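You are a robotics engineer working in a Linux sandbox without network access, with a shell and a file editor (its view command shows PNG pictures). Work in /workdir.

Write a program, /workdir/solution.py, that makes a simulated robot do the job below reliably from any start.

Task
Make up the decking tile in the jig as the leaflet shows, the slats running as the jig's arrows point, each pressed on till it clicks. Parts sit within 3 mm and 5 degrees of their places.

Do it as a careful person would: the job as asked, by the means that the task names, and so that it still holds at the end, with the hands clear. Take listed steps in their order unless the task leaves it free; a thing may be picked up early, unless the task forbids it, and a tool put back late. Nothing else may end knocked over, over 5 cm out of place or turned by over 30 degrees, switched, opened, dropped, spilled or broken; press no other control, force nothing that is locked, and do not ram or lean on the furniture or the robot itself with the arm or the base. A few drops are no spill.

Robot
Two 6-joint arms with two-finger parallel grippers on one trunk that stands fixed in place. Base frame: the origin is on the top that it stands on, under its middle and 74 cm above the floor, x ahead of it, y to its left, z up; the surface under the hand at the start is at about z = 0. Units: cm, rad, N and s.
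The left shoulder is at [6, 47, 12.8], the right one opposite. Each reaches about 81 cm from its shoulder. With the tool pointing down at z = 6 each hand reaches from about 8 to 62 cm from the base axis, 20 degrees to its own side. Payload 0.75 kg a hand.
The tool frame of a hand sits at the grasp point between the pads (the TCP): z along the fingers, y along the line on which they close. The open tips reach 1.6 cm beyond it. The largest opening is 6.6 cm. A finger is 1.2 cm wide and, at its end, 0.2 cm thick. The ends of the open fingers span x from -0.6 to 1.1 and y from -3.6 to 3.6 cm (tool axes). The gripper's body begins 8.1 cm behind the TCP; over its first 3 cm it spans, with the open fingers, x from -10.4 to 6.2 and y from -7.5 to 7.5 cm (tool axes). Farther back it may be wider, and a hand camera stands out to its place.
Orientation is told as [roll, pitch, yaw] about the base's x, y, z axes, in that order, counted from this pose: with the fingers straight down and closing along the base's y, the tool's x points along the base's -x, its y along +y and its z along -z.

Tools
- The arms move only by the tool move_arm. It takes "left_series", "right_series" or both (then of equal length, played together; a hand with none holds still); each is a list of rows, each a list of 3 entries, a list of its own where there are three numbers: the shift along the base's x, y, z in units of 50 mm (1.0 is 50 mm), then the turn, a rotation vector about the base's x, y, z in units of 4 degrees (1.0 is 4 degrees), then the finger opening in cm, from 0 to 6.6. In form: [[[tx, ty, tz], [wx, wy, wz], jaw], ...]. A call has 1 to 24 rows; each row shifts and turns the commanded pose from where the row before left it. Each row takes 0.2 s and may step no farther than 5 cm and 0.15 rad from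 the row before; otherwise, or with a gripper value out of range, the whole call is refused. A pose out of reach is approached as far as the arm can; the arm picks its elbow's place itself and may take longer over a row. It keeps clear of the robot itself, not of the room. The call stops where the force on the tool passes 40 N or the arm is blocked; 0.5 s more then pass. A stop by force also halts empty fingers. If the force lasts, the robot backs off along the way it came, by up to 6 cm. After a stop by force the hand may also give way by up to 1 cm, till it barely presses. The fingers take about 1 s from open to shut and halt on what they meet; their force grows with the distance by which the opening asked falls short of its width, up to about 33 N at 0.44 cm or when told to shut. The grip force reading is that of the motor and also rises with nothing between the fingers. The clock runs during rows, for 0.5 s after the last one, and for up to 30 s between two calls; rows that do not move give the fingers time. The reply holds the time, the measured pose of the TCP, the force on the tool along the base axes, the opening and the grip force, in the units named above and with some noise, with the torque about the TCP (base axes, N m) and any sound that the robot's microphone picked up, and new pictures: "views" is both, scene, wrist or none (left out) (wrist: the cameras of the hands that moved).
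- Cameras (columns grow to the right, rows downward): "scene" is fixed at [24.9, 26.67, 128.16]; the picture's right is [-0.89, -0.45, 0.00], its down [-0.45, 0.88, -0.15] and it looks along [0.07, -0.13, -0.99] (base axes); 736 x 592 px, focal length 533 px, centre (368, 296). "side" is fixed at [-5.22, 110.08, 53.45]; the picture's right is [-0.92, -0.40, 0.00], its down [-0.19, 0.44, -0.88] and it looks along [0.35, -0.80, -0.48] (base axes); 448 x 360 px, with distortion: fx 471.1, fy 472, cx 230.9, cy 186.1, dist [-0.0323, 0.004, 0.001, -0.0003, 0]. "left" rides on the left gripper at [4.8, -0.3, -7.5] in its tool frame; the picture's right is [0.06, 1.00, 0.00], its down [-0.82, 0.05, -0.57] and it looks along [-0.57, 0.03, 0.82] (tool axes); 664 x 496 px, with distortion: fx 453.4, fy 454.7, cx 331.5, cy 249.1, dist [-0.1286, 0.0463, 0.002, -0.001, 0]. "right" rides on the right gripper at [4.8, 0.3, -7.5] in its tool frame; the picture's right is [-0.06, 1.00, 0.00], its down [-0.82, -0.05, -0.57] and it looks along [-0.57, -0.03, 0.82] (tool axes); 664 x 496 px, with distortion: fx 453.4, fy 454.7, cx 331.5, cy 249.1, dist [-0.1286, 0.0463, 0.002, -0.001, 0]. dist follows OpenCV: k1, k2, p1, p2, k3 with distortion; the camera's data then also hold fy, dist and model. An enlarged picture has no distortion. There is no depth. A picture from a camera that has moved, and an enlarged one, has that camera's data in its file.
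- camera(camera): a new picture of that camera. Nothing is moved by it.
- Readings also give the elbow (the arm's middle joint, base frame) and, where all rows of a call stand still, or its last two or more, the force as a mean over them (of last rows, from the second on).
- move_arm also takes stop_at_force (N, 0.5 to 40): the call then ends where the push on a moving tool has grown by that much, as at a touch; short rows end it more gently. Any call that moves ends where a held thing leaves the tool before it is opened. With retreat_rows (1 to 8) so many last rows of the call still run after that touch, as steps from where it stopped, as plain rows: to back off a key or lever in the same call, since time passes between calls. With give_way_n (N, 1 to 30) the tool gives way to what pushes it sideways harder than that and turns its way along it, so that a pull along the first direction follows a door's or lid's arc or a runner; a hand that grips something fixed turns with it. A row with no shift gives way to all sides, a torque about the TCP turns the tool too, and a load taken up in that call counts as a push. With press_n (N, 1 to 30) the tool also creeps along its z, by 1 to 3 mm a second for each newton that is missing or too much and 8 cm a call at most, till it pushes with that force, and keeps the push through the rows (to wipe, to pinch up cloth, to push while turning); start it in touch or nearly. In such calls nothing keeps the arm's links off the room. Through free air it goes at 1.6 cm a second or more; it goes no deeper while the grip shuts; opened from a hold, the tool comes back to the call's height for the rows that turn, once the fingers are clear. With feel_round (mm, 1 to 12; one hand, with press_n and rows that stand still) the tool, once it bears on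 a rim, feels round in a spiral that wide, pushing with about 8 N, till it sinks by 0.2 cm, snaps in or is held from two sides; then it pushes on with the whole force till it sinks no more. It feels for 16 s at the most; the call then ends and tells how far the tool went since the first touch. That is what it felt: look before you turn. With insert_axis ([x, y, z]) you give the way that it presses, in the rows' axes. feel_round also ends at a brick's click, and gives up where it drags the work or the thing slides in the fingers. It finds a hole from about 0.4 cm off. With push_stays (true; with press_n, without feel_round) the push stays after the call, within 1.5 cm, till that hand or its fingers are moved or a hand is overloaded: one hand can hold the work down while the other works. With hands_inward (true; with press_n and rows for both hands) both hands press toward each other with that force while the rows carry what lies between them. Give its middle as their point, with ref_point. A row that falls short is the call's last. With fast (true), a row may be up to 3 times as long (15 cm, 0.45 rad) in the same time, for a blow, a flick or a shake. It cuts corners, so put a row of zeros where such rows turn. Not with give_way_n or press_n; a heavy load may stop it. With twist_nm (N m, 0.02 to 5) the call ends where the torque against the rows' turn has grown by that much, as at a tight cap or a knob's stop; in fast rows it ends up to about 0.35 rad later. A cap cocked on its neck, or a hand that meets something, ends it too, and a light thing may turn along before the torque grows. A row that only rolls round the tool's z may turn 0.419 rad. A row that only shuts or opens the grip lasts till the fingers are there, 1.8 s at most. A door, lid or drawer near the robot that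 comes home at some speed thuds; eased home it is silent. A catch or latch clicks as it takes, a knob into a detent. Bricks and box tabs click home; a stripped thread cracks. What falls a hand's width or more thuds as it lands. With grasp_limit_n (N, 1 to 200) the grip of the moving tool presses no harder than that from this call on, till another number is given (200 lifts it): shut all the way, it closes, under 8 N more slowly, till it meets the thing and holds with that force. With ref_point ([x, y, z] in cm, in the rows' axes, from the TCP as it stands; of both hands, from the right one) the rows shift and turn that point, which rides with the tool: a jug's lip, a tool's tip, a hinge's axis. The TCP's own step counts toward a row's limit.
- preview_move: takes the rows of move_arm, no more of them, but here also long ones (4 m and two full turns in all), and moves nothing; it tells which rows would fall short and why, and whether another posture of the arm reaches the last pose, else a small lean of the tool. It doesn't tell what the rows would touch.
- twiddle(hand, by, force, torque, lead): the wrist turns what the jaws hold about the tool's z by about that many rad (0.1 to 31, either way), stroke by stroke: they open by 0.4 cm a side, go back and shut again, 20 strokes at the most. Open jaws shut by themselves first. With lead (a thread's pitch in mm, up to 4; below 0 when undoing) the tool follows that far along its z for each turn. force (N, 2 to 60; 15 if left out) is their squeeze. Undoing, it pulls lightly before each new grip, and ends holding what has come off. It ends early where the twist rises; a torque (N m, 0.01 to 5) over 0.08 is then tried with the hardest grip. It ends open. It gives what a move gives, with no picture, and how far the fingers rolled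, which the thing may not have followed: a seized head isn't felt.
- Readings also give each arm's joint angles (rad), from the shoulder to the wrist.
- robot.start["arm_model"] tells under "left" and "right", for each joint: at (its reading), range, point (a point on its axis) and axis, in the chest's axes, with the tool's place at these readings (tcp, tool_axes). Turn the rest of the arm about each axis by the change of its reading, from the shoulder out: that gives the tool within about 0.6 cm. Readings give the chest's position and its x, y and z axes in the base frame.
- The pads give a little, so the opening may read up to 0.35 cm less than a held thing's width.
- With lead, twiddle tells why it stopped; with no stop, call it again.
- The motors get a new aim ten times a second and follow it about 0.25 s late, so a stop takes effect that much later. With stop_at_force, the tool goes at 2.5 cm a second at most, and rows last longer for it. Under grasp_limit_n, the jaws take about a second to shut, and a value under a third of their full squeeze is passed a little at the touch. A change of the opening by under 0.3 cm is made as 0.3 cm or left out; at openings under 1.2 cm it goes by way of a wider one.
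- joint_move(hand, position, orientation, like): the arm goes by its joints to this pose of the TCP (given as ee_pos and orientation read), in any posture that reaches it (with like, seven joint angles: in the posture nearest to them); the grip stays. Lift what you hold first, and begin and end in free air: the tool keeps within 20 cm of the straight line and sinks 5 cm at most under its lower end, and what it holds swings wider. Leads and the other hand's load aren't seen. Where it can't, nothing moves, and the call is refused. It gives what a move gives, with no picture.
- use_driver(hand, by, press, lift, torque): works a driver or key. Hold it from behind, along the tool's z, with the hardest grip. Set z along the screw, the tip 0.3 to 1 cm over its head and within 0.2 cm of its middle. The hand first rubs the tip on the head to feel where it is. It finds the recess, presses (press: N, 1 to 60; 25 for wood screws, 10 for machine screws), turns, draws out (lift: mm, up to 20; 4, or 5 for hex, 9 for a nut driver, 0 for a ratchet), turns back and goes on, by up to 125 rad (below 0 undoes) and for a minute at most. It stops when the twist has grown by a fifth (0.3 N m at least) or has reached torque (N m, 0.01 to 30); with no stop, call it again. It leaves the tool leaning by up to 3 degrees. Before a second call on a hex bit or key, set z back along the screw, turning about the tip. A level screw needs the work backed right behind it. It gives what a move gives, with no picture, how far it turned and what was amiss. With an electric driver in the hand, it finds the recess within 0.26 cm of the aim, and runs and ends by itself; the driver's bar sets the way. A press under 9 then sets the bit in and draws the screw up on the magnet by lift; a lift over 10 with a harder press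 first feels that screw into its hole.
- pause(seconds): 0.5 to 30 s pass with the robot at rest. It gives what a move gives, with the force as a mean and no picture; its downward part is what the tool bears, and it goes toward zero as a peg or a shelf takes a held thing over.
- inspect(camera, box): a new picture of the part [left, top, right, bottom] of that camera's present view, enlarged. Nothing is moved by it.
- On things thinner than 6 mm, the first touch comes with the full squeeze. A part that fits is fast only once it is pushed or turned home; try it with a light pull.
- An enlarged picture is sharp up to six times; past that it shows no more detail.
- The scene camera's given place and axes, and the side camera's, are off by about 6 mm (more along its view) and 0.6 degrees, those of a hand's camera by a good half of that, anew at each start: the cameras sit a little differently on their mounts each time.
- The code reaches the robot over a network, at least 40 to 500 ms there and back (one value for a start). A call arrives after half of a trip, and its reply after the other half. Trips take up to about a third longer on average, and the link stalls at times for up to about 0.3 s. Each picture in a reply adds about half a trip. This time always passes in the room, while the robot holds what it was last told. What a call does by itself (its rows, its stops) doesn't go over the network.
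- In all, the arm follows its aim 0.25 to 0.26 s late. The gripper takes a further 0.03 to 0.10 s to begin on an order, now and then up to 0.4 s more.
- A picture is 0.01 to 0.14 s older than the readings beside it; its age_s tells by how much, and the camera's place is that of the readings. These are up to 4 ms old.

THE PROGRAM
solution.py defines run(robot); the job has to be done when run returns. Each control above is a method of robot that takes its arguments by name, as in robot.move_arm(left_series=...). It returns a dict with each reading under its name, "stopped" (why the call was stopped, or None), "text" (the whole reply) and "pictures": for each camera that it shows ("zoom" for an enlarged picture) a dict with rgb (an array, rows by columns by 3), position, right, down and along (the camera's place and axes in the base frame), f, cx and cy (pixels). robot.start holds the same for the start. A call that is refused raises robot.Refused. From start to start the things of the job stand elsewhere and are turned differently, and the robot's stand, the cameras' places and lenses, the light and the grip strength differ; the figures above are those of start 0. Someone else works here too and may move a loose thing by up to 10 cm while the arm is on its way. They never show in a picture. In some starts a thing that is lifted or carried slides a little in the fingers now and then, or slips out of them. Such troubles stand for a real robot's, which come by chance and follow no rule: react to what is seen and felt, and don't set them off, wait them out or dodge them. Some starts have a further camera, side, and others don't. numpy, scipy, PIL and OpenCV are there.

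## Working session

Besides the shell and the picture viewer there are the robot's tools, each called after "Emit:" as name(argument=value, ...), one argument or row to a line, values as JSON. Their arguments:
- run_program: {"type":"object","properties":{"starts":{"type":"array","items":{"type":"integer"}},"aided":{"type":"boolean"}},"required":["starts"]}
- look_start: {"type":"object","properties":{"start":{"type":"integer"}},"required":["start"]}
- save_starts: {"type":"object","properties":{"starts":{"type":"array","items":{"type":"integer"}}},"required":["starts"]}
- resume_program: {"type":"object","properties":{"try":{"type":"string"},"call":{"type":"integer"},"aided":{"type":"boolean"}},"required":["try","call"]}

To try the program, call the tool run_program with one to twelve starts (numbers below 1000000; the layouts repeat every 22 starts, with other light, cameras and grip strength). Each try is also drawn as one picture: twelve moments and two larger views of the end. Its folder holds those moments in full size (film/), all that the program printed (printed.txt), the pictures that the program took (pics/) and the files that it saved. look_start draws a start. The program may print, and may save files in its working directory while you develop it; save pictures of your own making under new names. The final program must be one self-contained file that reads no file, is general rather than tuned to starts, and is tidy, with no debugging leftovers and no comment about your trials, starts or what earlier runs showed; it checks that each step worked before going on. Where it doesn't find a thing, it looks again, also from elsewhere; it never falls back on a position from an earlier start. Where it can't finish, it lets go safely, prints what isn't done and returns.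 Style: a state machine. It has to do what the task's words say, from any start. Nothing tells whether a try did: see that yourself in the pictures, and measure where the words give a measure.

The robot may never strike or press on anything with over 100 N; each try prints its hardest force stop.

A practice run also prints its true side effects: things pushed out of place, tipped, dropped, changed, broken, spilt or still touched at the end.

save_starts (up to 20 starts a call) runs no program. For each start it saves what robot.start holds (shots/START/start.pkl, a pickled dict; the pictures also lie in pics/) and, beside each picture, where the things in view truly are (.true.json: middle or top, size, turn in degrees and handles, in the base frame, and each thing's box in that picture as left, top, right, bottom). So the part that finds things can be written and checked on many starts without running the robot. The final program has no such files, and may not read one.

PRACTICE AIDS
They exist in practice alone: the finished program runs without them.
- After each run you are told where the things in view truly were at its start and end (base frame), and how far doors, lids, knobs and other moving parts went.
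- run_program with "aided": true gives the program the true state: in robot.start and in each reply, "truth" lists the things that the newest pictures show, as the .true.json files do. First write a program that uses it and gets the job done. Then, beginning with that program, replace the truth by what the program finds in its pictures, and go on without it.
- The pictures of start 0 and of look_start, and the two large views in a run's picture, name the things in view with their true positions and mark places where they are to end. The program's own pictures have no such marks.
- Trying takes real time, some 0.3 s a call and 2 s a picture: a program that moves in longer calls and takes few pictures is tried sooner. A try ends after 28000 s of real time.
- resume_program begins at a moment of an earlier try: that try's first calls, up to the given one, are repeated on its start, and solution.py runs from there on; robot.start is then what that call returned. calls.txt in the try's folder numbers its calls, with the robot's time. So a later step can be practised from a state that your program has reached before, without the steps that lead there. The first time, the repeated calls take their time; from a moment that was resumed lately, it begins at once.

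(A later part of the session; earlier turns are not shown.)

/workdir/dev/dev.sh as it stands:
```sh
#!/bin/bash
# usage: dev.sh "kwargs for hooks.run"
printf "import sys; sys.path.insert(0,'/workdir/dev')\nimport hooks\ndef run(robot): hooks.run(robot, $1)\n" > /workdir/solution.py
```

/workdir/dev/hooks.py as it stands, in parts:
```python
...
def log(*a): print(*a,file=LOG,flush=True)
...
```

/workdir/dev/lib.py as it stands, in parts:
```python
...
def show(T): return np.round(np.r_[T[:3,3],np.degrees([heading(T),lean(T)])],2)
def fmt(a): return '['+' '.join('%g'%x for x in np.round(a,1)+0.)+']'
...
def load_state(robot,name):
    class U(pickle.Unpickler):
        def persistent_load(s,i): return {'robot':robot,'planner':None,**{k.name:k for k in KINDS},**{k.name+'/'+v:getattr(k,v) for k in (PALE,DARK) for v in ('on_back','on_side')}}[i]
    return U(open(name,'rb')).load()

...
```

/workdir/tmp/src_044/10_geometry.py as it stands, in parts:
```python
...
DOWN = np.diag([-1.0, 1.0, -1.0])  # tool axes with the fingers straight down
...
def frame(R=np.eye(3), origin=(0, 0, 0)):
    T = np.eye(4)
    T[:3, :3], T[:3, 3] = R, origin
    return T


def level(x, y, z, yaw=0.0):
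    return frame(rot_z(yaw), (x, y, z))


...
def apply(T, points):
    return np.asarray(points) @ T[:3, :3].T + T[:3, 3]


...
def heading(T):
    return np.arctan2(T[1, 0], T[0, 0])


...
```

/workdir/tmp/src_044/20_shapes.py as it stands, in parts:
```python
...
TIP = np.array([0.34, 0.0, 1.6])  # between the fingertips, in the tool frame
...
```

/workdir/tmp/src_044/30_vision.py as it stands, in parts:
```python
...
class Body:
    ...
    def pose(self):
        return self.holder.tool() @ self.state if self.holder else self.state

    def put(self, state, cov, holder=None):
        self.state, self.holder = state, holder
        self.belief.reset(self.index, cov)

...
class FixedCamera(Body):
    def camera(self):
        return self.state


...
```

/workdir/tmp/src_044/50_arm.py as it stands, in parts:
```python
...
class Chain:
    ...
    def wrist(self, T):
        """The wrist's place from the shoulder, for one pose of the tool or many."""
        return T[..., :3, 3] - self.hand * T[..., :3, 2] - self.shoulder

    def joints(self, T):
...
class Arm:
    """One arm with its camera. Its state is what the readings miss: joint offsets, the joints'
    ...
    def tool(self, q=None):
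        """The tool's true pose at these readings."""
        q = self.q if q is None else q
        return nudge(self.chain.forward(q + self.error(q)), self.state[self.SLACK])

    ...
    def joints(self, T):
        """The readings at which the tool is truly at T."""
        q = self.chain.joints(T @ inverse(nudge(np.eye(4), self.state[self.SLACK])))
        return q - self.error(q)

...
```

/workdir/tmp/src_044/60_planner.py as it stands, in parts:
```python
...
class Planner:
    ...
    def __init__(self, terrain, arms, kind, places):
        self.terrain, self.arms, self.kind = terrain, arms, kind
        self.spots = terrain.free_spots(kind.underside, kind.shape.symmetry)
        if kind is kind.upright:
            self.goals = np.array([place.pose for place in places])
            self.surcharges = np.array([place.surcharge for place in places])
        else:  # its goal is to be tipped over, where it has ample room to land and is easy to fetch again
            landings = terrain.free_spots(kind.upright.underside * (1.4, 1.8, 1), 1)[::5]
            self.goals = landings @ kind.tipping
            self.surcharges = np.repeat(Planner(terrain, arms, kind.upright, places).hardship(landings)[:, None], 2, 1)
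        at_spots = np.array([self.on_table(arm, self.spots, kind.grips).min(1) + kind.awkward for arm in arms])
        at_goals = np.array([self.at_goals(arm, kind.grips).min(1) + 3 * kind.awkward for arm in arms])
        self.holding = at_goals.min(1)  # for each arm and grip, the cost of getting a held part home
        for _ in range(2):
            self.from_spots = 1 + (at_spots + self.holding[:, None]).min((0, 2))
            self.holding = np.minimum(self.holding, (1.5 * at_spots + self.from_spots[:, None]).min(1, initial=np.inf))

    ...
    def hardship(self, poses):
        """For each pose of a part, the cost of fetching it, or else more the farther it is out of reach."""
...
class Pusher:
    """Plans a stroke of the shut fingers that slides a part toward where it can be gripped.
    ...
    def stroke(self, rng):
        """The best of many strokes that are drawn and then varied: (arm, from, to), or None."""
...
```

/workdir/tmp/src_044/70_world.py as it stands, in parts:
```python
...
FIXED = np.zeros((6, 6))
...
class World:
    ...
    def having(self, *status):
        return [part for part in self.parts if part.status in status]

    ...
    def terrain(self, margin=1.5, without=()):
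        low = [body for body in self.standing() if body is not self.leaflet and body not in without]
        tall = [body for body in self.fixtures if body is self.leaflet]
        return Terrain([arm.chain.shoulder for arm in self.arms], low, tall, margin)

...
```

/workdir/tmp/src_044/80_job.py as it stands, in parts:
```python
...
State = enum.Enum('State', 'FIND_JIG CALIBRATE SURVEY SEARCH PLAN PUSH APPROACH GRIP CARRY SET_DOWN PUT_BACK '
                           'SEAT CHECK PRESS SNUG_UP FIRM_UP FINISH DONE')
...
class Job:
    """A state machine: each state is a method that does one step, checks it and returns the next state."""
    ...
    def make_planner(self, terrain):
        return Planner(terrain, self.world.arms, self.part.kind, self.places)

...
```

```bash
cd /workdir && cat dev/expush.py; dev/dev.sh "stop=lambda j,s: j.moves>=31 or (j.moves>=28 and j.stuck), odd=12"; cat solution.py; grep -n "class Kind" -A75 src/20_shapes.py
```

```text
import hooks
from hooks import *
def far(j):
    tr=j.robot.last.get('truth') or []
    if isinstance(tr,dict): tr=tr['things']
    return [(t['centre'],t['yaw']) for t in tr if 'slat' in t['name'] and t['centre'][0]>63 and t['centre'][1]>-28]
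def run(robot,resume=None,n=7):
    hooks.run(robot,resume=resume,stop=lambda j,s:s is State.PLAN)
    j=N['job']; w=j.world
    for k in range(n):
        if w.having('lost'): log('LOST'); break
        p=max(w.having('loose'),key=lambda p:p.pose[0,3]); j.part=p; j.places=[Place(p.kind,w.jig,level(6.28,6.28,1.5))]
        cost=j.make_planner(w.terrain()).pick(p.pose,p.surcharge,True)[0]
        log('  >> at',fmt(show(p.pose)),cost,far(j))
        save_state(j.robot,(j,'PLAN',j.robot.n),'ck%dP.pkl'%j.robot.n)
        if np.isfinite(cost):
            j.planner=j.make_planner(w.terrain()); _,a,j.turn,j.number=j.planner.pick(p.pose,p.surcharge,True); j.use(a)
            G=p.kind.grips[j.number]; log('  >> grip pitch',pitch(G),fmt(apply(G,TIP)))
            s=j.approach(); log('  >>',s)
            if s is State.GRIP: s=j.grip(); log('  >>',s)
            if s is State.CARRY: s=j.carry(); log('  >>',s,fmt(mm(difference(inverse(G),p.state@j.turn)))); break
            j.survey(); continue
        j.push(); j.survey()
_line=Arm.line
def line(s,T,*a,**k):
    r=_line(s,T,*a,**k); log('    line to',fmt(apply(T,TIP)),'at',fmt(apply(s.tool(),TIP)),s.reply[s.side+'_wrist_force'],'#%d'%s.robot.n); return r
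Arm.line=line
def manual(robot,resume,plans):
    R=Rec(robot); j,_,R.n=load_state(R,resume); N['job']=j; N['state']=None; w=j.world
    for (u,v,z,pitch_,du,dv) in plans:
        p=max(w.having('loose'),key=lambda p:p.pose[0,3]); j.part=p; j.places=[Place(p.kind,w.jig,level(6.28,6.28,1.5))]
        P=p.pose if p.pose[1,0]>0 else p.pose@level(0,0,0,np.pi)
        a=apply(P,(u,v,z)); yaw=np.arctan2(a[1]+47,a[0]-6); start=hand_over(a,yaw,np.radians(-pitch_)); end=shifted(start,P[:3,:3]@(du,dv,0))
        Pusher.stroke=lambda s,k:(w.arms[1],start,end)
        log('  >> at',fmt(show(p.pose)),(u,v,z,pitch_,du,dv),w.arms[1].chain.margins(start)[0]); j.push(); j.survey()
    p=max(w.having('loose'),key=lambda p:p.pose[0,3]); log('  >> at',fmt(show(p.pose)))
    save_state(R,(j,'PLAN',R.n),'ck%dP.pkl'%R.n)
import sys; sys.path.insert(0,'/workdir/dev')
import hooks
def run(robot): hooks.run(robot, stop=lambda j,s: j.moves>=31 or (j.moves>=28 and j.stuck), odd=12)
236:class Kind:
237-    """One kind of part: its model and how it is gripped and let go.
238-
239-    width is what the fingers grip, opening how far they open before and after.
240-    Heights are over its place: hover clears its neighbours, and ready what it is set down on.
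241-    leeway is how far along x, y and z it may seem to be off and still lie in its place.
242-    """
243-
244-    def __init__(self, name, shape, count, width, opening, squeeze, tip_height, yaw,
245-                 pitches, offsets, hover, ready, leeway):
246-        self.name, self.shape, self.count = name, shape, count
247-        self.width, self.opening, self.squeeze, self.tip_height = width, opening, squeeze, tip_height
248-        self.hover, self.ready, self.leeway = hover, ready, leeway
249-        self.upright, self.on_back, self.on_side = self, None, None
250-        self.turns = np.array([level(0, 0, 0, 2 * np.pi * k / shape.symmetry) for k in range(shape.symmetry)])
251-        self.underside = shape.points[shape.points[:, 2] < 0.1][::6]
252-        grips = [(np.radians(pitch), side * offset) for pitch in pitches for offset in offsets
253-                 for side in (-1, 1) if side * pitch >= 0 and (offset or side * (pitch or 1) > 0)]
254-        self.grips = np.array([level(0, 0, 0, yaw) @ hand_over((offset, 0, tip_height), 0, pitch)
255-                               for pitch, offset in grips])
256-        self.awkward = np.array([0.3 * (pitch / 0.55) ** 2 + 0.05 * offset ** 2 for pitch, offset in grips])
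257-
258-
259-class Upset(Kind):
260-    """A slat that lies the wrong way up. It is set on one edge at a free spot, so that it tips back.
261-
262-    tipping is its pose as it is let go, from the one in which it is to land.
263-    """
264-
265-    def __init__(self, upright, size, tipping, **handling):
266-        super().__init__(upright.name, slat_shape(upright.shape.tint, size), 0, size[1], size[1] + 1.7,
267-                         200, yaw=0, hover=1.5, ready=0, leeway=0, **handling)
268-        self.upright, self.tipping = upright, tipping
269-
270-
271-def slat_kind(name, tint, count, tip_height, ready):
272-    kind = Kind(name, slat_shape(tint), count, width=SLAT[1], opening=5.0, squeeze=200, tip_height=tip_height,
273-                yaw=0, pitches=(20, 10, 0, -10, -20, -30, -38, -44), offsets=(0, 1.5, 3, 4.5),
274-                hover=2.7, ready=ready, leeway=(0.45, 0.4, 0.58))
275-    x, y, z = SLAT / (2, 2, 1)
276-    on_end = frame(rot_y(-np.radians(72)), (-x, 0, 0)) @ frame(rot_x(np.pi), (x, 0, z))
277-    on_edge = frame(rot_x(np.radians(52)), (0, -y, 0)) @ frame(rot_x(-np.pi / 2), (0, 0, z / 2))
278-    kind.on_back = Upset(kind, SLAT, on_end, tip_height=0.3, pitches=(0, -20, -30, -38, -44), offsets=(0, 3, 4))
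279-    kind.on_side = Upset(kind, SLAT[[0, 2, 1]], on_edge, tip_height=2.5, pitches=(15, 0, -15, -30, -40), offsets=(0, 3))
280-    return kind
281-
282-
283-BODY_HULL = body_hull()
284-JOINER = Kind('joiner', joiner_shape(), 1, width=2 * JOINER_HALF, opening=6.4, squeeze=15,
285-              tip_height=0.08, yaw=0, pitches=(10, 0, -10, -20, -30), offsets=(0, 1),
286-              hover=3.0, ready=0.85, leeway=(0.3, 0.3, 0.4))
287-MAT = Kind('mat', mat_shape(), 4, width=BAR_WIDTH, opening=3.8, squeeze=200,
288-           tip_height=0.3, yaw=np.pi / 2, pitches=(20, 10, 0, -10, -20, -30, -38), offsets=(0, 1.5, 3),
289-           hover=3.2, ready=1.7, leeway=(0.45, 0.45, 0.55))
290-PALE = slat_kind('pale slat', (-5, 9, -1), 4, tip_height=0.35, ready=0.8)
291-DARK = slat_kind('dark slat', (6, -5, -1.5), 8, tip_height=0.75, ready=1.15)  # let go just above its neighbours
292-KINDS = JOINER, MAT, PALE, DARK  # in the leaflet's order
```

```bash
cd /workdir && cat >> dev/hooks.py <<'E'
_line0=Arm.line
def line0(s,T,*a,**k):
    r=_line0(s,T,*a,**k)
    if N.get('state') is State.PUSH: log('    line to',fmt(apply(T,TIP)),'at',fmt(apply(s.tool(),TIP)),s.reply[s.side+'_wrist_force'],'#%d'%s.robot.n,r)
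    return r
Arm.line=line0
_move0=Job.move
def move0(s,arm,T,*a,**k):
    r=_move0(s,arm,T,*a,**k)
    if N.get('state') is State.PUSH: log('    move to',fmt(apply(T,TIP)),'at',fmt(apply(arm.tool(),TIP)),'#%d'%s.robot.n,r)
    return r
Job.move=move0
E
dev/dev.sh "stop=lambda j,s: j.moves>=34, odd=12"
```

```text
(no output)
```

Emit:
run_program(
  starts=[239,41,107,129,151,173],
)

```text
start 239: the program ran to its end; ended at 1357 s after 574 calls; force stops 1, the hardest at 40 N; side effects: none; picture: runs/045_start239/film.png
truly, at the start (base frame, cm): corner joiner middle [51.7, 37.6, 0.9], turned 0.0 degrees; tile mat middle [23.0, 54.7, 1.1], turned -139.0 degrees; tile mat middle [-0.5, 25.9, 1.1], turned 53.0 degrees; tile mat middle [25.8, 35.5, 1.1], turned -85.0 degrees; tile mat middle [48.9, 50.4, 1.1], turned 8.0 degrees; dark slat middle [3.2, -11.8, 0.9], turned -2.0 degrees; pale slat middle [19.1, -33.3, 0.9], turned -98.0 degrees; dark slat middle [25.2, -28.1, 0.9], turned -92.0 degrees; dark slat middle [61.5, -28.0, 0.9], turned 90.0 degrees; pale slat middle [36.0, -12.5, 0.9], turned -106.0 degrees; dark slat middle [-2.2, -23.6, 0.9], turned -75.0 degrees; dark slat middle [16.2, -10.7, 0.9], turned -74.0 degrees; pale slat middle [49.6, -22.4, 0.9], turned -2.0 degrees; dark slat middle [32.4, -29.0, 0.9], turned -99.0 degrees; dark slat middle [53.5, -32.2, 0.9], turned -92.0 degrees; pale slat middle [29.0, -10.5, 0.9], turned -88.0 degrees
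truly, at the end (base frame, cm): corner joiner middle [27.5, 10.0, 1.8], turned 0.0 degrees; tile mat middle [21.2, 16.3, 2.5], turned -90.0 degrees; tile mat middle [21.2, 3.8, 2.5], turned 180.0 degrees; tile mat middle [33.8, 3.7, 2.5], turned -90.0 degrees; tile mat middle [33.9, 16.2, 2.5], turned 0.0 degrees; dark slat middle [33.9, 12.1, 3.8], turned 0.0 degrees; pale slat middle [33.9, 16.2, 3.8], turned 0.0 degrees; dark slat middle [37.9, 3.7, 3.8], turned 90.0 degrees; dark slat middle [17.1, 16.3, 3.8], turned 90.0 degrees; pale slat middle [21.2, 3.8, 3.8], turned 180.0 degrees; dark slat middle [33.9, 20.3, 3.8], turned -180.0 degrees; dark slat middle [29.7, 3.7, 3.8], turned -90.0 degrees; pale slat middle [21.2, 16.3, 3.8], turned 90.0 degrees; dark slat middle [21.2, 7.9, 3.8], turned -180.0 degrees; dark slat middle [21.2, -0.3, 3.8], turned 180.0 degrees; pale slat middle [33.8, 3.7, 3.8], turned 90.0 degrees
The tile is made up, and every slat has clicked.
moves 27 calls 574 real 1119

start 41: the program ran to its end; ended at 1328 s after 543 calls; force stops 0; side effects: none; picture: runs/045_start41/film.png
truly, at the start (base frame, cm): corner joiner middle [51.7, 37.6, 0.9], turned 0.0 degrees; tile mat middle [23.0, 54.7, 1.1], turned -139.0 degrees; tile mat middle [-0.5, 25.9, 1.1], turned 53.0 degrees; tile mat middle [25.8, 35.5, 1.1], turned -85.0 degrees; tile mat middle [48.9, 50.4, 1.1], turned 8.0 degrees; dark slat middle [3.2, -11.8, 0.9], turned -2.0 degrees; pale slat middle [19.1, -33.3, 0.9], turned -98.0 degrees; dark slat middle [25.2, -28.1, 0.9], turned -92.0 degrees; dark slat middle [61.5, -28.0, 0.9], turned 90.0 degrees; pale slat middle [36.0, -12.5, 0.9], turned -106.0 degrees; dark slat middle [-2.2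, -23.6, 0.9], turned -75.0 degrees; dark slat middle [16.2, -10.7, 0.9], turned -74.0 degrees; pale slat middle [49.6, -22.4, 0.9], turned -2.0 degrees; dark slat middle [32.4, -29.0, 0.9], turned -99.0 degrees; dark slat middle [53.5, -32.2, 0.9], turned -92.0 degrees; pale slat middle [29.0, -10.5, 0.9], turned -88.0 degrees
truly, at the end (base frame, cm): corner joiner middle [27.5, 10.0, 1.8], turned 0.0 degrees; tile mat middle [33.9, 16.3, 2.5], turned 180.0 degrees; tile mat middle [21.2, 3.7, 2.5], turned -180.0 degrees; tile mat middle [21.2, 16.3, 2.5], turned -90.0 degrees; tile mat middle [33.9, 3.7, 2.5], turned 90.0 degrees; dark slat middle [33.9, 12.2, 3.8], turned 180.0 degrees; pale slat middle [33.9, 16.3, 3.8], turned 0.0 degrees; dark slat middle [21.2, 7.8, 3.8], turned -180.0 degrees; dark slat middle [17.1, 16.3, 3.8], turned 90.0 degrees; pale slat middle [21.2, 3.7, 3.8], turned -180.0 degrees; dark slat middle [33.9, 20.4, 3.8], turned -180.0 degrees; dark slat middle [29.8, 3.7, 3.8], turned -90.0 degrees; pale slat middle [21.2, 16.3, 3.8], turned 90.0 degrees; dark slat middle [21.2, -0.4, 3.8], turned -180.0 degrees; dark slat middle [25.3, 16.3, 3.8], turned -90.0 degrees; pale slat middle [33.9, 3.7, 3.8], turned 90.0 degrees
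The tile is made up, and every slat has clicked.
moves 26 calls 543 real 1067

start 107: the program ran to its end; ended at 1673 s after 622 calls; force stops 0; side effects: none; picture: runs/045_start107/film.png
truly, at the start (base frame, cm): corner joiner middle [51.7, 37.6, 0.9], turned 0.0 degrees; tile mat middle [23.0, 54.7, 1.1], turned -139.0 degrees; tile mat middle [-0.5, 25.9, 1.1], turned 53.0 degrees; tile mat middle [25.8, 35.5, 1.1], turned -86.0 degrees; tile mat middle [48.9, 50.4, 1.1], turned 8.0 degrees; dark slat middle [3.2, -11.8, 0.9], turned -2.0 degrees; pale slat middle [19.1, -33.3, 0.9], turned -98.0 degrees; dark slat middle [25.2, -28.1, 0.9], turned -92.0 degrees; dark slat middle [61.5, -28.0, 0.9], turned 90.0 degrees; pale slat middle [36.0, -12.5, 0.9], turned -106.0 degrees; dark slat middle [-2.2, -23.6, 0.9], turned -75.0 degrees; dark slat middle [16.2, -10.7, 0.9], turned -74.0 degrees; pale slat middle [49.6, -22.4, 0.9], turned -2.0 degrees; dark slat middle [32.4, -29.0, 0.9], turned -99.0 degrees; dark slat middle [53.5, -32.2, 0.9], turned -92.0 degrees; pale slat middle [29.0, -10.5, 0.9], turned -88.0 degrees
truly, at the end (base frame, cm): corner joiner middle [27.5, 10.0, 1.8], turned 0.0 degrees; tile mat middle [33.9, 3.6, 2.5], turned -90.0 degrees; tile mat middle [21.2, 3.8, 2.5], turned 180.0 degrees; tile mat middle [21.2, 16.3, 2.5], turned -90.0 degrees; tile mat middle [33.9, 16.3, 2.5], turned 0.0 degrees; dark slat middle [33.9, 12.2, 3.8], turned 0.0 degrees; pale slat middle [33.9, 16.3, 3.8], turned 180.0 degrees; dark slat middle [21.1, -0.3, 3.8], turned 180.0 degrees; dark slat middle [21.2, 7.9, 3.8], turned 0.0 degrees; pale slat middle [33.9, 3.6, 3.8], turned 90.0 degrees; dark slat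 middle [33.9, 20.4, 3.8], turned 0.0 degrees; dark slat middle [29.8, 3.7, 3.8], turned -90.0 degrees; pale slat middle [21.2, 16.3, 3.8], turned 90.0 degrees; dark slat middle [38.0, 3.6, 3.8], turned -90.0 degrees; dark slat middle [17.1, 16.3, 3.8], turned -90.0 degrees; pale slat middle [21.2, 3.8, 3.8], turned 180.0 degrees
!! CARRY SURVEY 98
!! APPROACH SURVEY 251
!! CARRY SURVEY 289
!! CARRY SURVEY 340
!! SET_DOWN SURVEY 356
!! SET_DOWN SURVEY 377
The tile is made up, and every slat has clicked.
On the way: a mat slipped out of the fingers (1 x), a dark slat slipped out of the fingers (2 x).
moves 32 calls 622 real 1293

start 129: the program ran to its end; ended at 1290 s after 516 calls; force stops 0; side effects: none; picture: runs/045_start129/film.png
truly, at the start (base frame, cm): corner joiner middle [51.7, 37.6, 0.9], turned 0.0 degrees; tile mat middle [23.0, 54.7, 1.1], turned -139.0 degrees; tile mat middle [-0.5, 25.9, 1.1], turned 53.0 degrees; tile mat middle [25.8, 35.5, 1.1], turned -86.0 degrees; tile mat middle [48.9, 50.4, 1.1], turned 8.0 degrees; dark slat middle [3.2, -11.8, 0.9], turned -2.0 degrees; pale slat middle [19.1, -33.3, 0.9], turned -98.0 degrees; dark slat middle [25.2, -28.1, 0.9], turned -92.0 degrees; dark slat middle [61.5, -28.0, 0.9], turned 90.0 degrees; pale slat middle [36.0, -12.5, 0.9], turned -106.0 degrees; dark slat middle [-2.2, -23.6, 0.9], turned -75.0 degrees; dark slat middle [16.2, -10.7, 0.9], turned -74.0 degrees; pale slat middle [49.6, -22.4, 0.9], turned -2.0 degrees; dark slat middle [32.4, -29.0, 0.9], turned -99.0 degrees; dark slat middle [53.5, -32.2, 0.9], turned -92.0 degrees; pale slat middle [29.0, -10.5, 0.9], turned -88.0 degrees
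truly, at the end (base frame, cm): corner joiner middle [27.5, 10.0, 1.8], turned 0.0 degrees; tile mat middle [21.2, 16.3, 2.5], turned -90.0 degrees; tile mat middle [21.2, 3.8, 2.5], turned 180.0 degrees; tile mat middle [33.9, 3.7, 2.5], turned -90.0 degrees; tile mat middle [33.9, 16.3, 2.5], turned 0.0 degrees; dark slat middle [33.9, 12.2, 3.8], turned 0.0 degrees; pale slat middle [33.9, 16.3, 3.8], turned -180.0 degrees; dark slat middle [21.2, 7.9, 3.8], turned -180.0 degrees; dark slat middle [17.1, 16.3, 3.8], turned 90.0 degrees; pale slat middle [21.2, 3.8, 3.8], turned -180.0 degrees; dark slat middle [33.9, 20.4, 3.8], turned 180.0 degrees; dark slat middle [29.8, 3.7, 3.8], turned -90.0 degrees; pale slat middle [21.2, 16.3, 3.8], turned 90.0 degrees; dark slat middle [21.2, -0.3, 3.8], turned 180.0 degrees; dark slat middle [38.0, 3.7, 3.8], turned 90.0 degrees; pale slat middle [33.9, 3.7, 3.8], turned 90.0 degrees
The tile is made up, and every slat has clicked.
moves 25 calls 516 real 984

start 151: the program ran to its end; ended at 1250 s after 527 calls; force stops 0; side effects: none; picture: runs/045_start151/film.png
truly, at the start (base frame, cm): corner joiner middle [51.7, 37.6, 0.9], turned 0.0 degrees; tile mat middle [23.0, 54.7, 1.1], turned -139.0 degrees; tile mat middle [-0.5, 25.9, 1.1], turned 53.0 degrees; tile mat middle [25.8, 35.5, 1.1], turned -85.0 degrees; tile mat middle [48.9, 50.4, 1.1], turned 8.0 degrees; dark slat middle [3.2, -11.8, 0.9], turned -2.0 degrees; pale slat middle [19.1, -33.3, 0.9], turned -98.0 degrees; dark slat middle [25.2, -28.1, 0.9], turned -92.0 degrees; dark slat middle [61.5, -28.0, 0.9], turned 90.0 degrees; pale slat middle [36.0, -12.5, 0.9], turned -106.0 degrees; dark slat middle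 [-2.2, -23.6, 0.9], turned -75.0 degrees; dark slat middle [16.2, -10.7, 0.9], turned -74.0 degrees; pale slat middle [49.6, -22.4, 0.9], turned -2.0 degrees; dark slat middle [32.4, -29.0, 0.9], turned -99.0 degrees; dark slat middle [53.5, -32.2, 0.9], turned -92.0 degrees; pale slat middle [29.0, -10.5, 0.9], turned -88.0 degrees
truly, at the end (base frame, cm): corner joiner middle [27.5, 10.0, 1.8], turned 0.0 degrees; tile mat middle [33.9, 3.7, 2.5], turned -90.0 degrees; tile mat middle [21.2, 3.8, 2.5], turned 180.0 degrees; tile mat middle [21.2, 16.3, 2.5], turned -90.0 degrees; tile mat middle [33.9, 16.3, 2.5], turned 0.0 degrees; dark slat middle [33.9, 12.2, 3.8], turned 0.0 degrees; pale slat middle [33.9, 16.3, 3.8], turned 0.0 degrees; dark slat middle [21.2, -0.3, 3.8], turned 180.0 degrees; dark slat middle [17.1, 16.3, 3.8], turned 90.0 degrees; pale slat middle [33.9, 3.7, 3.8], turned 90.0 degrees; dark slat middle [33.9, 20.4, 3.8], turned 180.0 degrees; dark slat middle [29.8, 3.7, 3.8], turned -90.0 degrees; pale slat middle [21.2, 16.3, 3.8], turned 90.0 degrees; dark slat middle [21.2, 7.9, 3.8], turned 180.0 degrees; dark slat middle [25.3, 16.3, 3.8], turned -90.0 degrees; pale slat middle [21.2, 3.8, 3.8], turned 180.0 degrees
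The tile is made up, and every slat has clicked.
moves 25 calls 527 real 1020

start 173: the program ran to its end; ended at 1453 s after 552 calls; force stops 0; side effects: none; picture: runs/045_start173/film.png
truly, at the start (base frame, cm): corner joiner middle [51.7, 37.6, 0.9], turned 0.0 degrees; tile mat middle [23.0, 54.7, 1.1], turned -139.0 degrees; tile mat middle [-0.5, 25.9, 1.1], turned 53.0 degrees; tile mat middle [25.8, 35.5, 1.1], turned -86.0 degrees; tile mat middle [48.9, 50.4, 1.1], turned 8.0 degrees; dark slat middle [3.2, -11.8, 0.9], turned -2.0 degrees; pale slat middle [19.1, -33.3, 0.9], turned -98.0 degrees; dark slat middle [25.2, -28.1, 0.9], turned -92.0 degrees; dark slat middle [61.5, -28.0, 0.9], turned 90.0 degrees; pale slat middle [36.0, -12.5, 0.9], turned -106.0 degrees; dark slat middle [-2.2, -23.6, 0.9], turned -75.0 degrees; dark slat middle [16.2, -10.7, 0.9], turned -74.0 degrees; pale slat middle [49.6, -22.4, 0.9], turned -2.0 degrees; dark slat middle [32.4, -29.0, 0.9], turned -99.0 degrees; dark slat middle [53.5, -32.2, 0.9], turned -92.0 degrees; pale slat middle [29.0, -10.5, 0.9], turned -88.0 degrees
truly, at the end (base frame, cm): corner joiner middle [27.5, 10.0, 1.8], turned 0.0 degrees; tile mat middle [21.2, 3.7, 2.5], turned 180.0 degrees; tile mat middle [33.9, 3.6, 2.5], turned -90.0 degrees; tile mat middle [21.2, 16.3, 2.5], turned -90.0 degrees; tile mat middle [33.9, 16.2, 2.5], turned 0.0 degrees; dark slat middle [33.9, 12.1, 3.8], turned 0.0 degrees; pale slat middle [33.9, 16.2, 3.8], turned 0.0 degrees; dark slat middle [21.2, 7.8, 3.8], turned -180.0 degrees; dark slat middle [17.1, 16.3, 3.8], turned 90.0 degrees; pale slat middle [33.9, 3.6, 3.8], turned 90.0 degrees; dark slat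 middle [33.9, 20.3, 3.8], turned 0.0 degrees; dark slat middle [29.8, 3.7, 3.8], turned -90.0 degrees; pale slat middle [21.2, 16.3, 3.8], turned 90.0 degrees; dark slat middle [21.2, -0.4, 3.8], turned 180.0 degrees; dark slat middle [25.3, 16.3, 3.8], turned -90.0 degrees; pale slat middle [21.2, 3.7, 3.8], turned 180.0 degrees
The tile is made up, and every slat has clicked.
moves 25 calls 552 real 1143
```

```bash
cd /workdir; for r in 239 41 107 129 151 173; do echo == $r; grep -E ">> push|line to|move to|#.*(stop|reach)" runs/045_start$r/log.txt | cut -c1-170 | tail -14; grep -A14 ">> push" runs/045_start$r/log.txt | grep "==" | tail -1; done; sed -n 515,560p runs/044_start239/calls.txt
```

```text
== 239
    #159 stopped in row 3 (left hand): it sank and bears again, or is held from two sides the left tool went since the first touch: [-0.26, 0.22, -1.27]
    #276 stopped in row 5 (left hand): the force on the tool passed its limit at 40 N (the readings are from after the stop) heard: snap
  >> push [-1.7 -23.8 0 104.9 0] right pitch -52 yaw 176 from [-5.4 -27.6 1.6] to [6.2 -22.6 1.6]
    move to [-5.4 -27.6 4.2] at [-5.4 -27.5 4.2] #497 True
    #498  right hand out of reach, approached as far as the arm can: row 2 (row 2: the arm would meet the robot's body; short by 0.7 cm and 0.0 rad)
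    line to [-5.4 -27.6 1.9] at [-5.4 -27.5 3.8] [1.0, 0.3, 4.5] #498 False
    #499  right hand out of reach, approached as far as the arm can: row 1 (row 1: the arm would meet the robot's body; short by 2.2 cm and 0.017 rad)
    line to [6.2 -22.6 1.4] at [6.4 -22.4 1.4] [-4.2, -5.1, 1.3] #500 True
    line to [5.8 -22.7 4] at [6 -22.5 3.8] [3.4, 6.1, -5.1] #501 True
  >> push [-1.7 -23.8 0 104.9 0] right pitch -56 yaw 172 from [-4.6 -26 1.7] to [6 -23.8 1.7]
    move to [-4.6 -26 4.3] at [-4.5 -25.8 4.3] #508 True
    line to [-4.6 -26 2] at [-4.6 -25.8 1.9] [1.2, 2.2, 4.0] #509 True
    line to [6 -23.8 1.4] at [5.4 -23.7 1.8] [-9.7, -3.7, 14.1] #510 True
    line to [4.7 -23.8 4.4] at [4.8 -23.8 4.3] [3.7, 5.0, -5.2] #511 True
  == dark9 [8.4 -21.6 0 105.8 0] right pitch -30 off [0 0 1] 
== 41
  >> push [-0.2 25.8 0 53.7 0] left pitch -56 yaw 179 from [-2.2 18.1 1.4] to [1.4 20.9 1.4]
    move to [-2.2 18.1 4] at [-2.2 17.8 4] #108 True
    line to [-2.2 18.1 1.7] at [-2.1 18.3 1.7] [0.3, -2.1, 3.4] #109 True
    line to [1.4 20.9 1.1] at [1.2 20.5 1.5] [-0.6, -6.7, 2.1] #112 True
    line to [0.7 20.1 4.1] at [0.7 20.1 4] [-0.1, 0.1, -5.7] #113 True
  >> push [-1.7 -23.9 0 104.8 0] right pitch -52 yaw 176 from [-5.4 -27.6 1.6] to [6.2 -22.6 1.6]
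    move to [-5.4 -27.6 4.2] at [-5.5 -27.4 4.3] #472 True
    #473  right hand out of reach, approached as far as the arm can: row 3 (row 3: the arm would meet the robot's body; short by 0.7 cm and 0.0 rad)
    line to [-5.4 -27.6 1.9] at [-5.4 -27.5 2.6] [1.1, 1.3, 4.2] #473 False
    line to [6.2 -22.6 1.4] at [5.8 -22.7 1.7] [-6.1, -5.7, 6.8] #476 True
    line to [5.2 -23 4.3] at [5.2 -23.2 4.3] [3.6, 5.4, -4.9] #477 True
  == dark9 [8.4 -19.4 0 105 0] right pitch -30 off [0 0 1] 
== 107
    #97 stopped in row 1 (left hand): the held thing left the tool
    #119 stopped in row 3 (left hand): it sank and bears again, or is held from two sides the left tool went since the first touch: [-0.05, 0.05, -1.04]
  >> push [-0.2 26 0 53.6 0] left pitch -56 yaw -176 from [-3.7 18.2 1.4] to [1.4 20.8 1.4]
    move to [-3.7 18.2 4] at [-3.7 18 4] #131 True
    line to [-3.7 18.2 1.7] at [-3.7 18.3 1.6] [-0.1, -1.0, 2.4] #132 True
    line to [1.4 20.8 1.1] at [1.1 20.6 1.5] [-7.1, 2.4, 12.2] #133 True
    line to [0.4 20.3 4.1] at [0.6 20.4 4] [0.1, 0.7, -4.9] #134 True
    #288 stopped in row 13 (right hand): the held thing left the tool
    #339 stopped in row 11 (right hand): the held thing left the tool
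  >> push [-1.8 -23.9 0 103.6 0] right pitch -52 yaw 173 from [-4.9 -26.4 1.6] to [6.6 -23.5 1.6]
    move to [-4.9 -26.4 4.2] at [-4.9 -26.1 4.2] #553 True
    line to [-4.9 -26.4 1.9] at [-4.8 -26.3 1.9] [-0.3, 2.3, 3.8] #554 True
    line to [6.6 -23.5 1.4] at [6.1 -23.5 1.6] [-9.0, -5.5, 12.7] #556 True
    line to [5.4 -23.7 4.2] at [5.5 -23.8 4] [4.4, 5.4, -4.6] #557 True
  == dark9 [8.9 -20.9 0 110 0] right pitch -20 off [-1.5 0 0.9] 
== 129
  >> push [-0.4 25.7 0 53.4 0] left pitch -56 yaw -172 from [-3.9 18 1.4] to [0.7 21 1.4]
    move to [-3.9 18 4] at [-3.8 18.1 3.9] #102 True
    line to [-3.9 18 1.7] at [-3.9 17.9 1.7] [1.0, -1.1, 2.9] #103 True
    line to [0.7 21 1.1] at [0.5 20.8 1.4] [-0.2, -6.4, -0.7] #105 True
    line to [-0.1 20.5 4] at [-0.1 20.5 4] [-1.0, -0.4, -5.3] #106 True
    #128 stopped in row 3 (left hand): it sank and bears again, or is held from two sides the left tool went since the first touch: [-0.05, 0.16, -0.59]
  >> push [-1.7 -23.8 0 104.9 0] right pitch -56 yaw -175 from [-4.6 -26 1.6] to [7.7 -25.3 1.7]
    move to [-4.6 -26 4.2] at [-4.5 -25.8 4.2] #445 True
    line to [-4.6 -26 1.9] at [-4.6 -25.9 2] [1.8, 2.0, 3.7] #446 True
    line to [7.7 -25.3 1.4] at [7 -25.2 1.8] [-10.6, -4.8, 15.4] #448 True
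    line to [6.3 -25.3 4.4] at [6.5 -25.3 4.3] [3.0, 5.1, -3.7] #449 True
  == dark15 [10.1 -23.1 0 105.8 0] right pitch -20 off [0 0 0.9] 
== 151
    #97 stopped in row 3 (left hand): it sank and bears again, or is held from two sides the left tool went since the first touch: [-0.13, 0.11, -0.67]
  >> push [-0.2 25.8 0 53.5 0] left pitch -56 yaw 176 from [-3.8 19.4 1.4] to [0.6 21.4 1.4]
    move to [-3.8 19.4 4] at [-3.8 19.3 3.8] #108 True
    line to [-3.8 19.4 1.7] at [-3.8 19.5 1.8] [0.9, -1.9, 3.1] #109 True
    line to [0.6 21.4 1.1] at [0.2 21.4 1.5] [-3.7, -3.6, 7.2] #111 True
    line to [-0.4 21.1 4.1] at [-0.3 21.1 4] [0.0, 0.6, -5.7] #112 True
  >> push [-1.8 -23.9 0 104.9 0] right pitch -56 yaw 179 from [-4.7 -26.1 1.7] to [6.2 -23.1 1.6]
    move to [-4.7 -26.1 4.3] at [-4.5 -26 4.3] #460 True
    line to [-4.7 -26.1 2] at [-4.7 -26.1 2] [2.5, 2.8, 4.0] #461 True
    line to [6.2 -23.1 1.4] at [5.7 -23.1 1.8] [-9.0, -5.1, 13.9] #462 True
    line to [5 -23.3 4.4] at [5 -23.4 4.5] [4.2, 5.2, -4.8] #463 True
  == dark9 [8 -20.7 0 117.1 0] right pitch -20 off [-1.5 0 0.9] 
== 173
    #59 stopped in row 3 (left hand): it sank and bears again, or is held from two sides the left tool went since the first touch: [-0.26, 0.15, -1.13]
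  >> push [-0.4 25.7 0 53.8 0] left pitch -52 yaw -165 from [-2.6 17.1 1.4] to [1.1 20.4 1.4]
    move to [-2.6 17.1 4] at [-2.7 17.2 3.9] #114 True
    line to [-2.6 17.1 1.7] at [-2.4 16.9 1.6] [0.4, 0.3, 3.6] #115 True
    line to [1.1 20.4 1.1] at [1 20.1 1.6] [-0.8, -5.7, 1.9] #118 True
    line to [0.5 19.7 4.2] at [0.6 19.7 4.4] [-0.6, 0.7, -5.4] #119 True
    #132  left hand out of reach, approached as far as the arm can: row 1 (row 1: the arm would meet the robot's body; short by 0.5 cm and 0.0 rad)
  >> push [-1.7 -24 0 104.9 0] right pitch -56 yaw -171 from [-4.5 -26 1.6] to [9.1 -25.4 1.7]
    move to [-4.5 -26 4.2] at [-4.5 -26.1 4.2] #484 True
    line to [-4.5 -26 1.9] at [-4.6 -25.9 2.2] [0.6, 1.3, 3.6] #485 True
    line to [9.1 -25.4 1.4] at [8.5 -25.2 1.8] [-9.4, -3.9, 15.8] #487 True
    line to [7.8 -25.3 4.4] at [8 -25.2 4.4] [4.1, 5.6, -5.5] #488 True
  == dark9 [10.7 -22.6 0 124.6 0] right pitch 10 off [0 0 0.8] 
515 1280.8 s move_arm
516 1280.9 s camera
517 1288.6 s move_arm
518 1294.1 s move_arm
519 1299.5 s move_arm
520 1300.3 s move_arm
521 1301.0 s move_arm
522 1305.2 s move_arm
523 1306.3 s move_arm
524 1309.4 s move_arm
525 1314.7 s move_arm
526 1320.1 s move_arm
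527 1320.2 s camera
528 1327.8 s move_arm
529 1333.3 s move_arm
530 1338.7 s move_arm
531 1339.8 s move_arm
532 1340.6 s move_arm
533 1344.5 s move_arm
534 1345.9 s move_arm
535 1350.1 s move_arm
536 1355.5 s move_arm
537 1360.8 s move_arm
538 1360.9 s camera
539 1369.7 s move_arm
540 1375.0 s move_arm
541 1380.4 s move_arm
542 1381.5 s move_arm
543 1384.9 s move_arm
544 1386.1 s move_arm
545 1389.5 s move_arm
546 1394.9 s move_arm
547 1394.9 s camera
548 1402.5 s move_arm
549 1407.8 s move_arm
550 1413.2 s move_arm
551 1414.4 s move_arm
552 1418.5 s move_arm
553 1419.7 s move_arm
554 1422.9 s move_arm
555 1428.3 s move_arm
556 1428.3 s camera
557 1437.3 s move_arm
558 1442.7 s move_arm
559 1448.1 s move_arm
560 1449.3 s move_arm
```

```bash
cd /workdir && grep -B6 ">> push" runs/045_start239/log.txt | grep -E "PLAN|push"; ls runs/045_start239/ck4[89]* ; cat > tmp/near.py <<'E'
import sys; sys.path.insert(0,'/workdir/dev')
from lib import *
def pitch(G): return round(np.degrees(np.arccos(-G[2,2])))*(1 if G[2,0]>0 else -1)
class R: pass
job,_,_=load_state(R(),sys.argv[1]); w=job.world
part=w.having('loose')[0]; job.part=part; job.places=[p for p in w.places]
if len(sys.argv)>2: part.put(level(*map(float,sys.argv[2:4]),0,np.radians(float(sys.argv[4]))),FIXED)
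print(show(part.pose))
pusher=Pusher(job.make_planner(w.terrain(without=[part])),w.terrain(),part.pose)
print('hardship',pusher.planner.hardship(part.pose[None]))
for seed in range(22,30):
    r=pusher.stroke(np.random.default_rng(seed))
    if not r: print(seed,None); continue
    a,s,e=r
    print(seed,a.side,'pitch',pitch(s),'yaw',round(np.degrees(heading(s@frame(DOWN)))),fmt(apply(s,TIP)),fmt(apply(e,TIP)),'q',a.chain.joints(s),'wrist',fmt(a.chain.wrist(s)))
E
f=$(ls runs/045_start239/ck49*P.pkl | head -1); OMP_NUM_THREADS=1 python tmp/near.py $f & OMP_NUM_THREADS=1 python tmp/near.py $f -7.5 -20.5 115 > tmp/o2.txt & OMP_NUM_THREADS=1 python tmp/near.py $f -11 -16.3 134 > tmp/o3.txt; wait; cat tmp/o2.txt tmp/o3.txt
```

```text
PLAN #117 t=217 call=204 sim=281
  >> push [-0.3 25.8 0 53.5 0] left pitch -56 yaw 178 from [-2.9 18.6 1.4] to [1.2 21.2 1.4]
PLAN #494 t=946 call=878 sim=1146
  >> push [-1.7 -23.8 0 104.9 0] right pitch -52 yaw 176 from [-5.4 -27.6 1.6] to [6.2 -22.6 1.6]
PLAN #505 t=978 call=904 sim=1190
  >> push [-1.7 -23.8 0 104.9 0] right pitch -56 yaw 172 from [-4.6 -26 1.7] to [6 -23.8 1.7]
runs/045_start239/ck491S.pkl
runs/045_start239/ck494P.pkl
[ -1.7  -23.84   0.   104.9    0.01]
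hardship [25.92]
22 right pitch -52 yaw 176 [-4.1 -26.2 1.6] [7 -20.7 1.6] q [ 1.25  0.07  2.63  1.04  1.08 -2.66] wrist [6.6 19.7 2.4]
23 right pitch -52 yaw -172 [-4.1 -26.8 1.6] [7.9 -24.8 1.6] q [ 1.29  0.13  2.54  0.9   1.16 -2.67] wrist [6.5 22.6 2.4]
24 right pitch -52 yaw 176 [-5.4 -27.6 1.6] [6.2 -22.6 1.6] q [ 1.28  0.03  2.7   1.09  1.05 -2.67] wrist [5.3 18.1 2.4]
25 right pitch -56 yaw 172 [-4.6 -26 1.6] [6 -23.8 1.7] q [ 1.22  0.11  2.67  1.14  1.1  -2.74] wrist [6.9 18.6 1.2]
26 right pitch -56 yaw 178 [-5.5 -27.2 1.6] [5.6 -24.5 1.6] q [ 1.26  0.11  2.66  1.1   1.11 -2.74] wrist [6.2 19.1 1.2]
27 right pitch -52 yaw 170 [-4.8 -25 1.6] [7.7 -22.6 1.6] q [ 1.28  0.05  2.67  1.16  1.02 -2.64] wrist [5.7 19 2.4]
28 right pitch -52 yaw 176 [-4.6 -25.4 1.6] [7.6 -25.3 1.6] q [ 1.28  0.08  2.61  1.06  1.07 -2.64] wrist [6.1 20.5 2.4]
29 right pitch -52 yaw 173 [-4.4 -26.2 1.6] [6 -23.8 1.6] q [ 1.25  0.04  2.67  1.1   1.05 -2.66] wrist [6.3 18.6 2.4]
[ -7.5 -20.5   0.  115.    0. ]
hardship [27.18]
22 right pitch -58 yaw 175 [-5.1 -27.3 1.7] [-3.6 -18.3 1.7] q [ 1.2   0.13  2.69  1.13  1.13 -2.79] wrist [7 18 0.6]
23 right pitch -56 yaw 174 [-4.8 -26.8 1.7] [-4 -16.8 1.7] q [ 1.22  0.1   2.68  1.12  1.11 -2.75] wrist [6.8 18.5 1.2]
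24 right pitch -58 yaw -178 [-5 -28.1 1.7] [-3.9 -17.4 1.7] q [ 1.22  0.15  2.64  1.02  1.17 -2.79] wrist [7.1 19.5 0.6]
25 right pitch -58 yaw 179 [-5.1 -26.9 1.7] [-3.7 -17.7 1.7] q [ 1.23  0.16  2.63  1.07  1.16 -2.77] wrist [7 19.8 0.6]
26 right pitch -58 yaw 179 [-5.4 -27.5 1.7] [-4 -16.6 1.7] q [ 1.24  0.14  2.65  1.08  1.15 -2.78] wrist [6.7 19.2 0.6]
27 right pitch -58 yaw 180 [-5.1 -27 1.7] [-4 -16.8 1.7] q [ 1.23  0.16  2.62  1.06  1.16 -2.77] wrist [7 19.9 0.6]
28 right pitch -52 yaw 175 [-4.7 -26.6 1.6] [-3.5 -19.3 1.6] q [ 1.26  0.05  2.66  1.07  1.06 -2.66] wrist [6.1 19 2.4]
29 right pitch -56 yaw 176 [-5 -27.6 1.7] [-3.8 -17.9 1.7] q [ 1.22  0.1   2.68  1.09  1.11 -2.76] wrist [6.7 18.3 1.2]
[-11.  -16.3   0.  134.    0. ]
hardship [23.97]
22 None
23 None
24 None
25 None
26 None
27 None
28 None
29 None
```

```bash
cd /workdir && cat > solution.py <<'E'
def run(robot):
    s = robot.start
    print(s.get('text', '')[:300])
    print({k: s[k] for k in ('right_ee_pos', 'right_orientation', 'right_joint angles', 'stopped')})
    r = robot.camera(camera='scene')
    tr = r.get('truth')
    tr = tr['things'] if isinstance(tr, dict) else tr
    print([(t['centre'], t['yaw']) for t in tr if 'slat' in t['name'] and t['centre'][2] < 3])
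    robot.camera(camera='right')
E
```

```text
(no output)
```

Emit:
resume_program(
  try="044_start239",
  call=519,
  aided=true,
)

```text
start 239: the program ran to its end; ended at 1300 s after 2 calls; force stops 0; side effects: none; picture: runs/046_start239/film.png
truly, at the start (base frame, cm): corner joiner middle [51.7, 37.6, 0.9], turned 0.0 degrees; tile mat middle [23.0, 54.7, 1.1], turned -139.0 degrees; tile mat middle [-0.5, 25.9, 1.1], turned 53.0 degrees; tile mat middle [25.8, 35.5, 1.1], turned -85.0 degrees; tile mat middle [48.9, 50.4, 1.1], turned 8.0 degrees; dark slat middle [3.2, -11.8, 0.9], turned -2.0 degrees; pale slat middle [19.1, -33.3, 0.9], turned -98.0 degrees; dark slat middle [25.2, -28.1, 0.9], turned -92.0 degrees; dark slat middle [61.5, -28.0, 0.9], turned 90.0 degrees; pale slat middle [36.0, -12.5, 0.9], turned -106.0 degrees; dark slat middle [-2.2, -23.6, 0.9], turned -75.0 degrees; dark slat middle [16.2, -10.7, 0.9], turned -74.0 degrees; pale slat middle [49.6, -22.4, 0.9], turned -2.0 degrees; dark slat middle [32.4, -29.0, 0.9], turned -99.0 degrees; dark slat middle [53.5, -32.2, 0.9], turned -92.0 degrees; pale slat middle [29.0, -10.5, 0.9], turned -88.0 degrees
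truly, at the end (base frame, cm): corner joiner middle [27.5, 10.0, 1.8], turned -1.0 degrees; tile mat middle [21.3, 16.1, 2.5], turned -90.0 degrees; tile mat middle [21.2, 3.6, 2.5], turned -180.0 degrees; tile mat middle [33.7, 3.7, 2.5], turned -90.0 degrees; tile mat middle [33.8, 16.3, 2.5], turned 0.0 degrees; dark slat middle [33.9, 12.2, 3.8], turned 180.0 degrees; pale slat middle [33.8, 16.3, 3.8], turned -180.0 degrees; dark slat middle [21.2, 7.7, 3.8], turned -180.0 degrees; dark slat middle [17.2, 16.1, 3.8], turned 90.0 degrees; pale slat middle [21.2, 3.6, 3.8], turned 0.0 degrees; dark slat middle [-8.4, -21.3, 0.9], turned -68.0 degrees; dark slat middle [29.6, 3.7, 3.8], turned -90.0 degrees; pale slat middle [21.3, 16.1, 3.8], turned 91.0 degrees; dark slat middle [37.8, 3.7, 3.8], turned 91.0 degrees; dark slat middle [21.2, -0.5, 3.8], turned -180.0 degrees; pale slat middle [33.7, 3.7, 3.8], turned 90.0 degrees
time_s: 1299.5
left_ee_pos: [16.19, 65.15, 23.7]
left_orientation: [0.036, 0.018, 1.026]
left_wrist_force: [-0.5, -0.5, 0.3]
left_ft_torque: [0.0, 0.02, 0.0]
left_grip_width: 1.51
left_finger_force: 0.0
left_joint angles: [-1.025, -0.487, 0.0, 2.007, -0.037, 1.642, 0.0]
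left_elbow: [1.4, 39.5, 42.1]
{'right_ee_pos': [-4.78, -28.98, 5.12], 'right_orientation': [-0.007, -0.958, -3.056], 'right_joint angles': [1.293, -0.012, 0.0, 2.651, 0.969, 1.194, -2.639], 'stopped': None}
[([-8.4, -21.3, 0.9], -68.0)]
```

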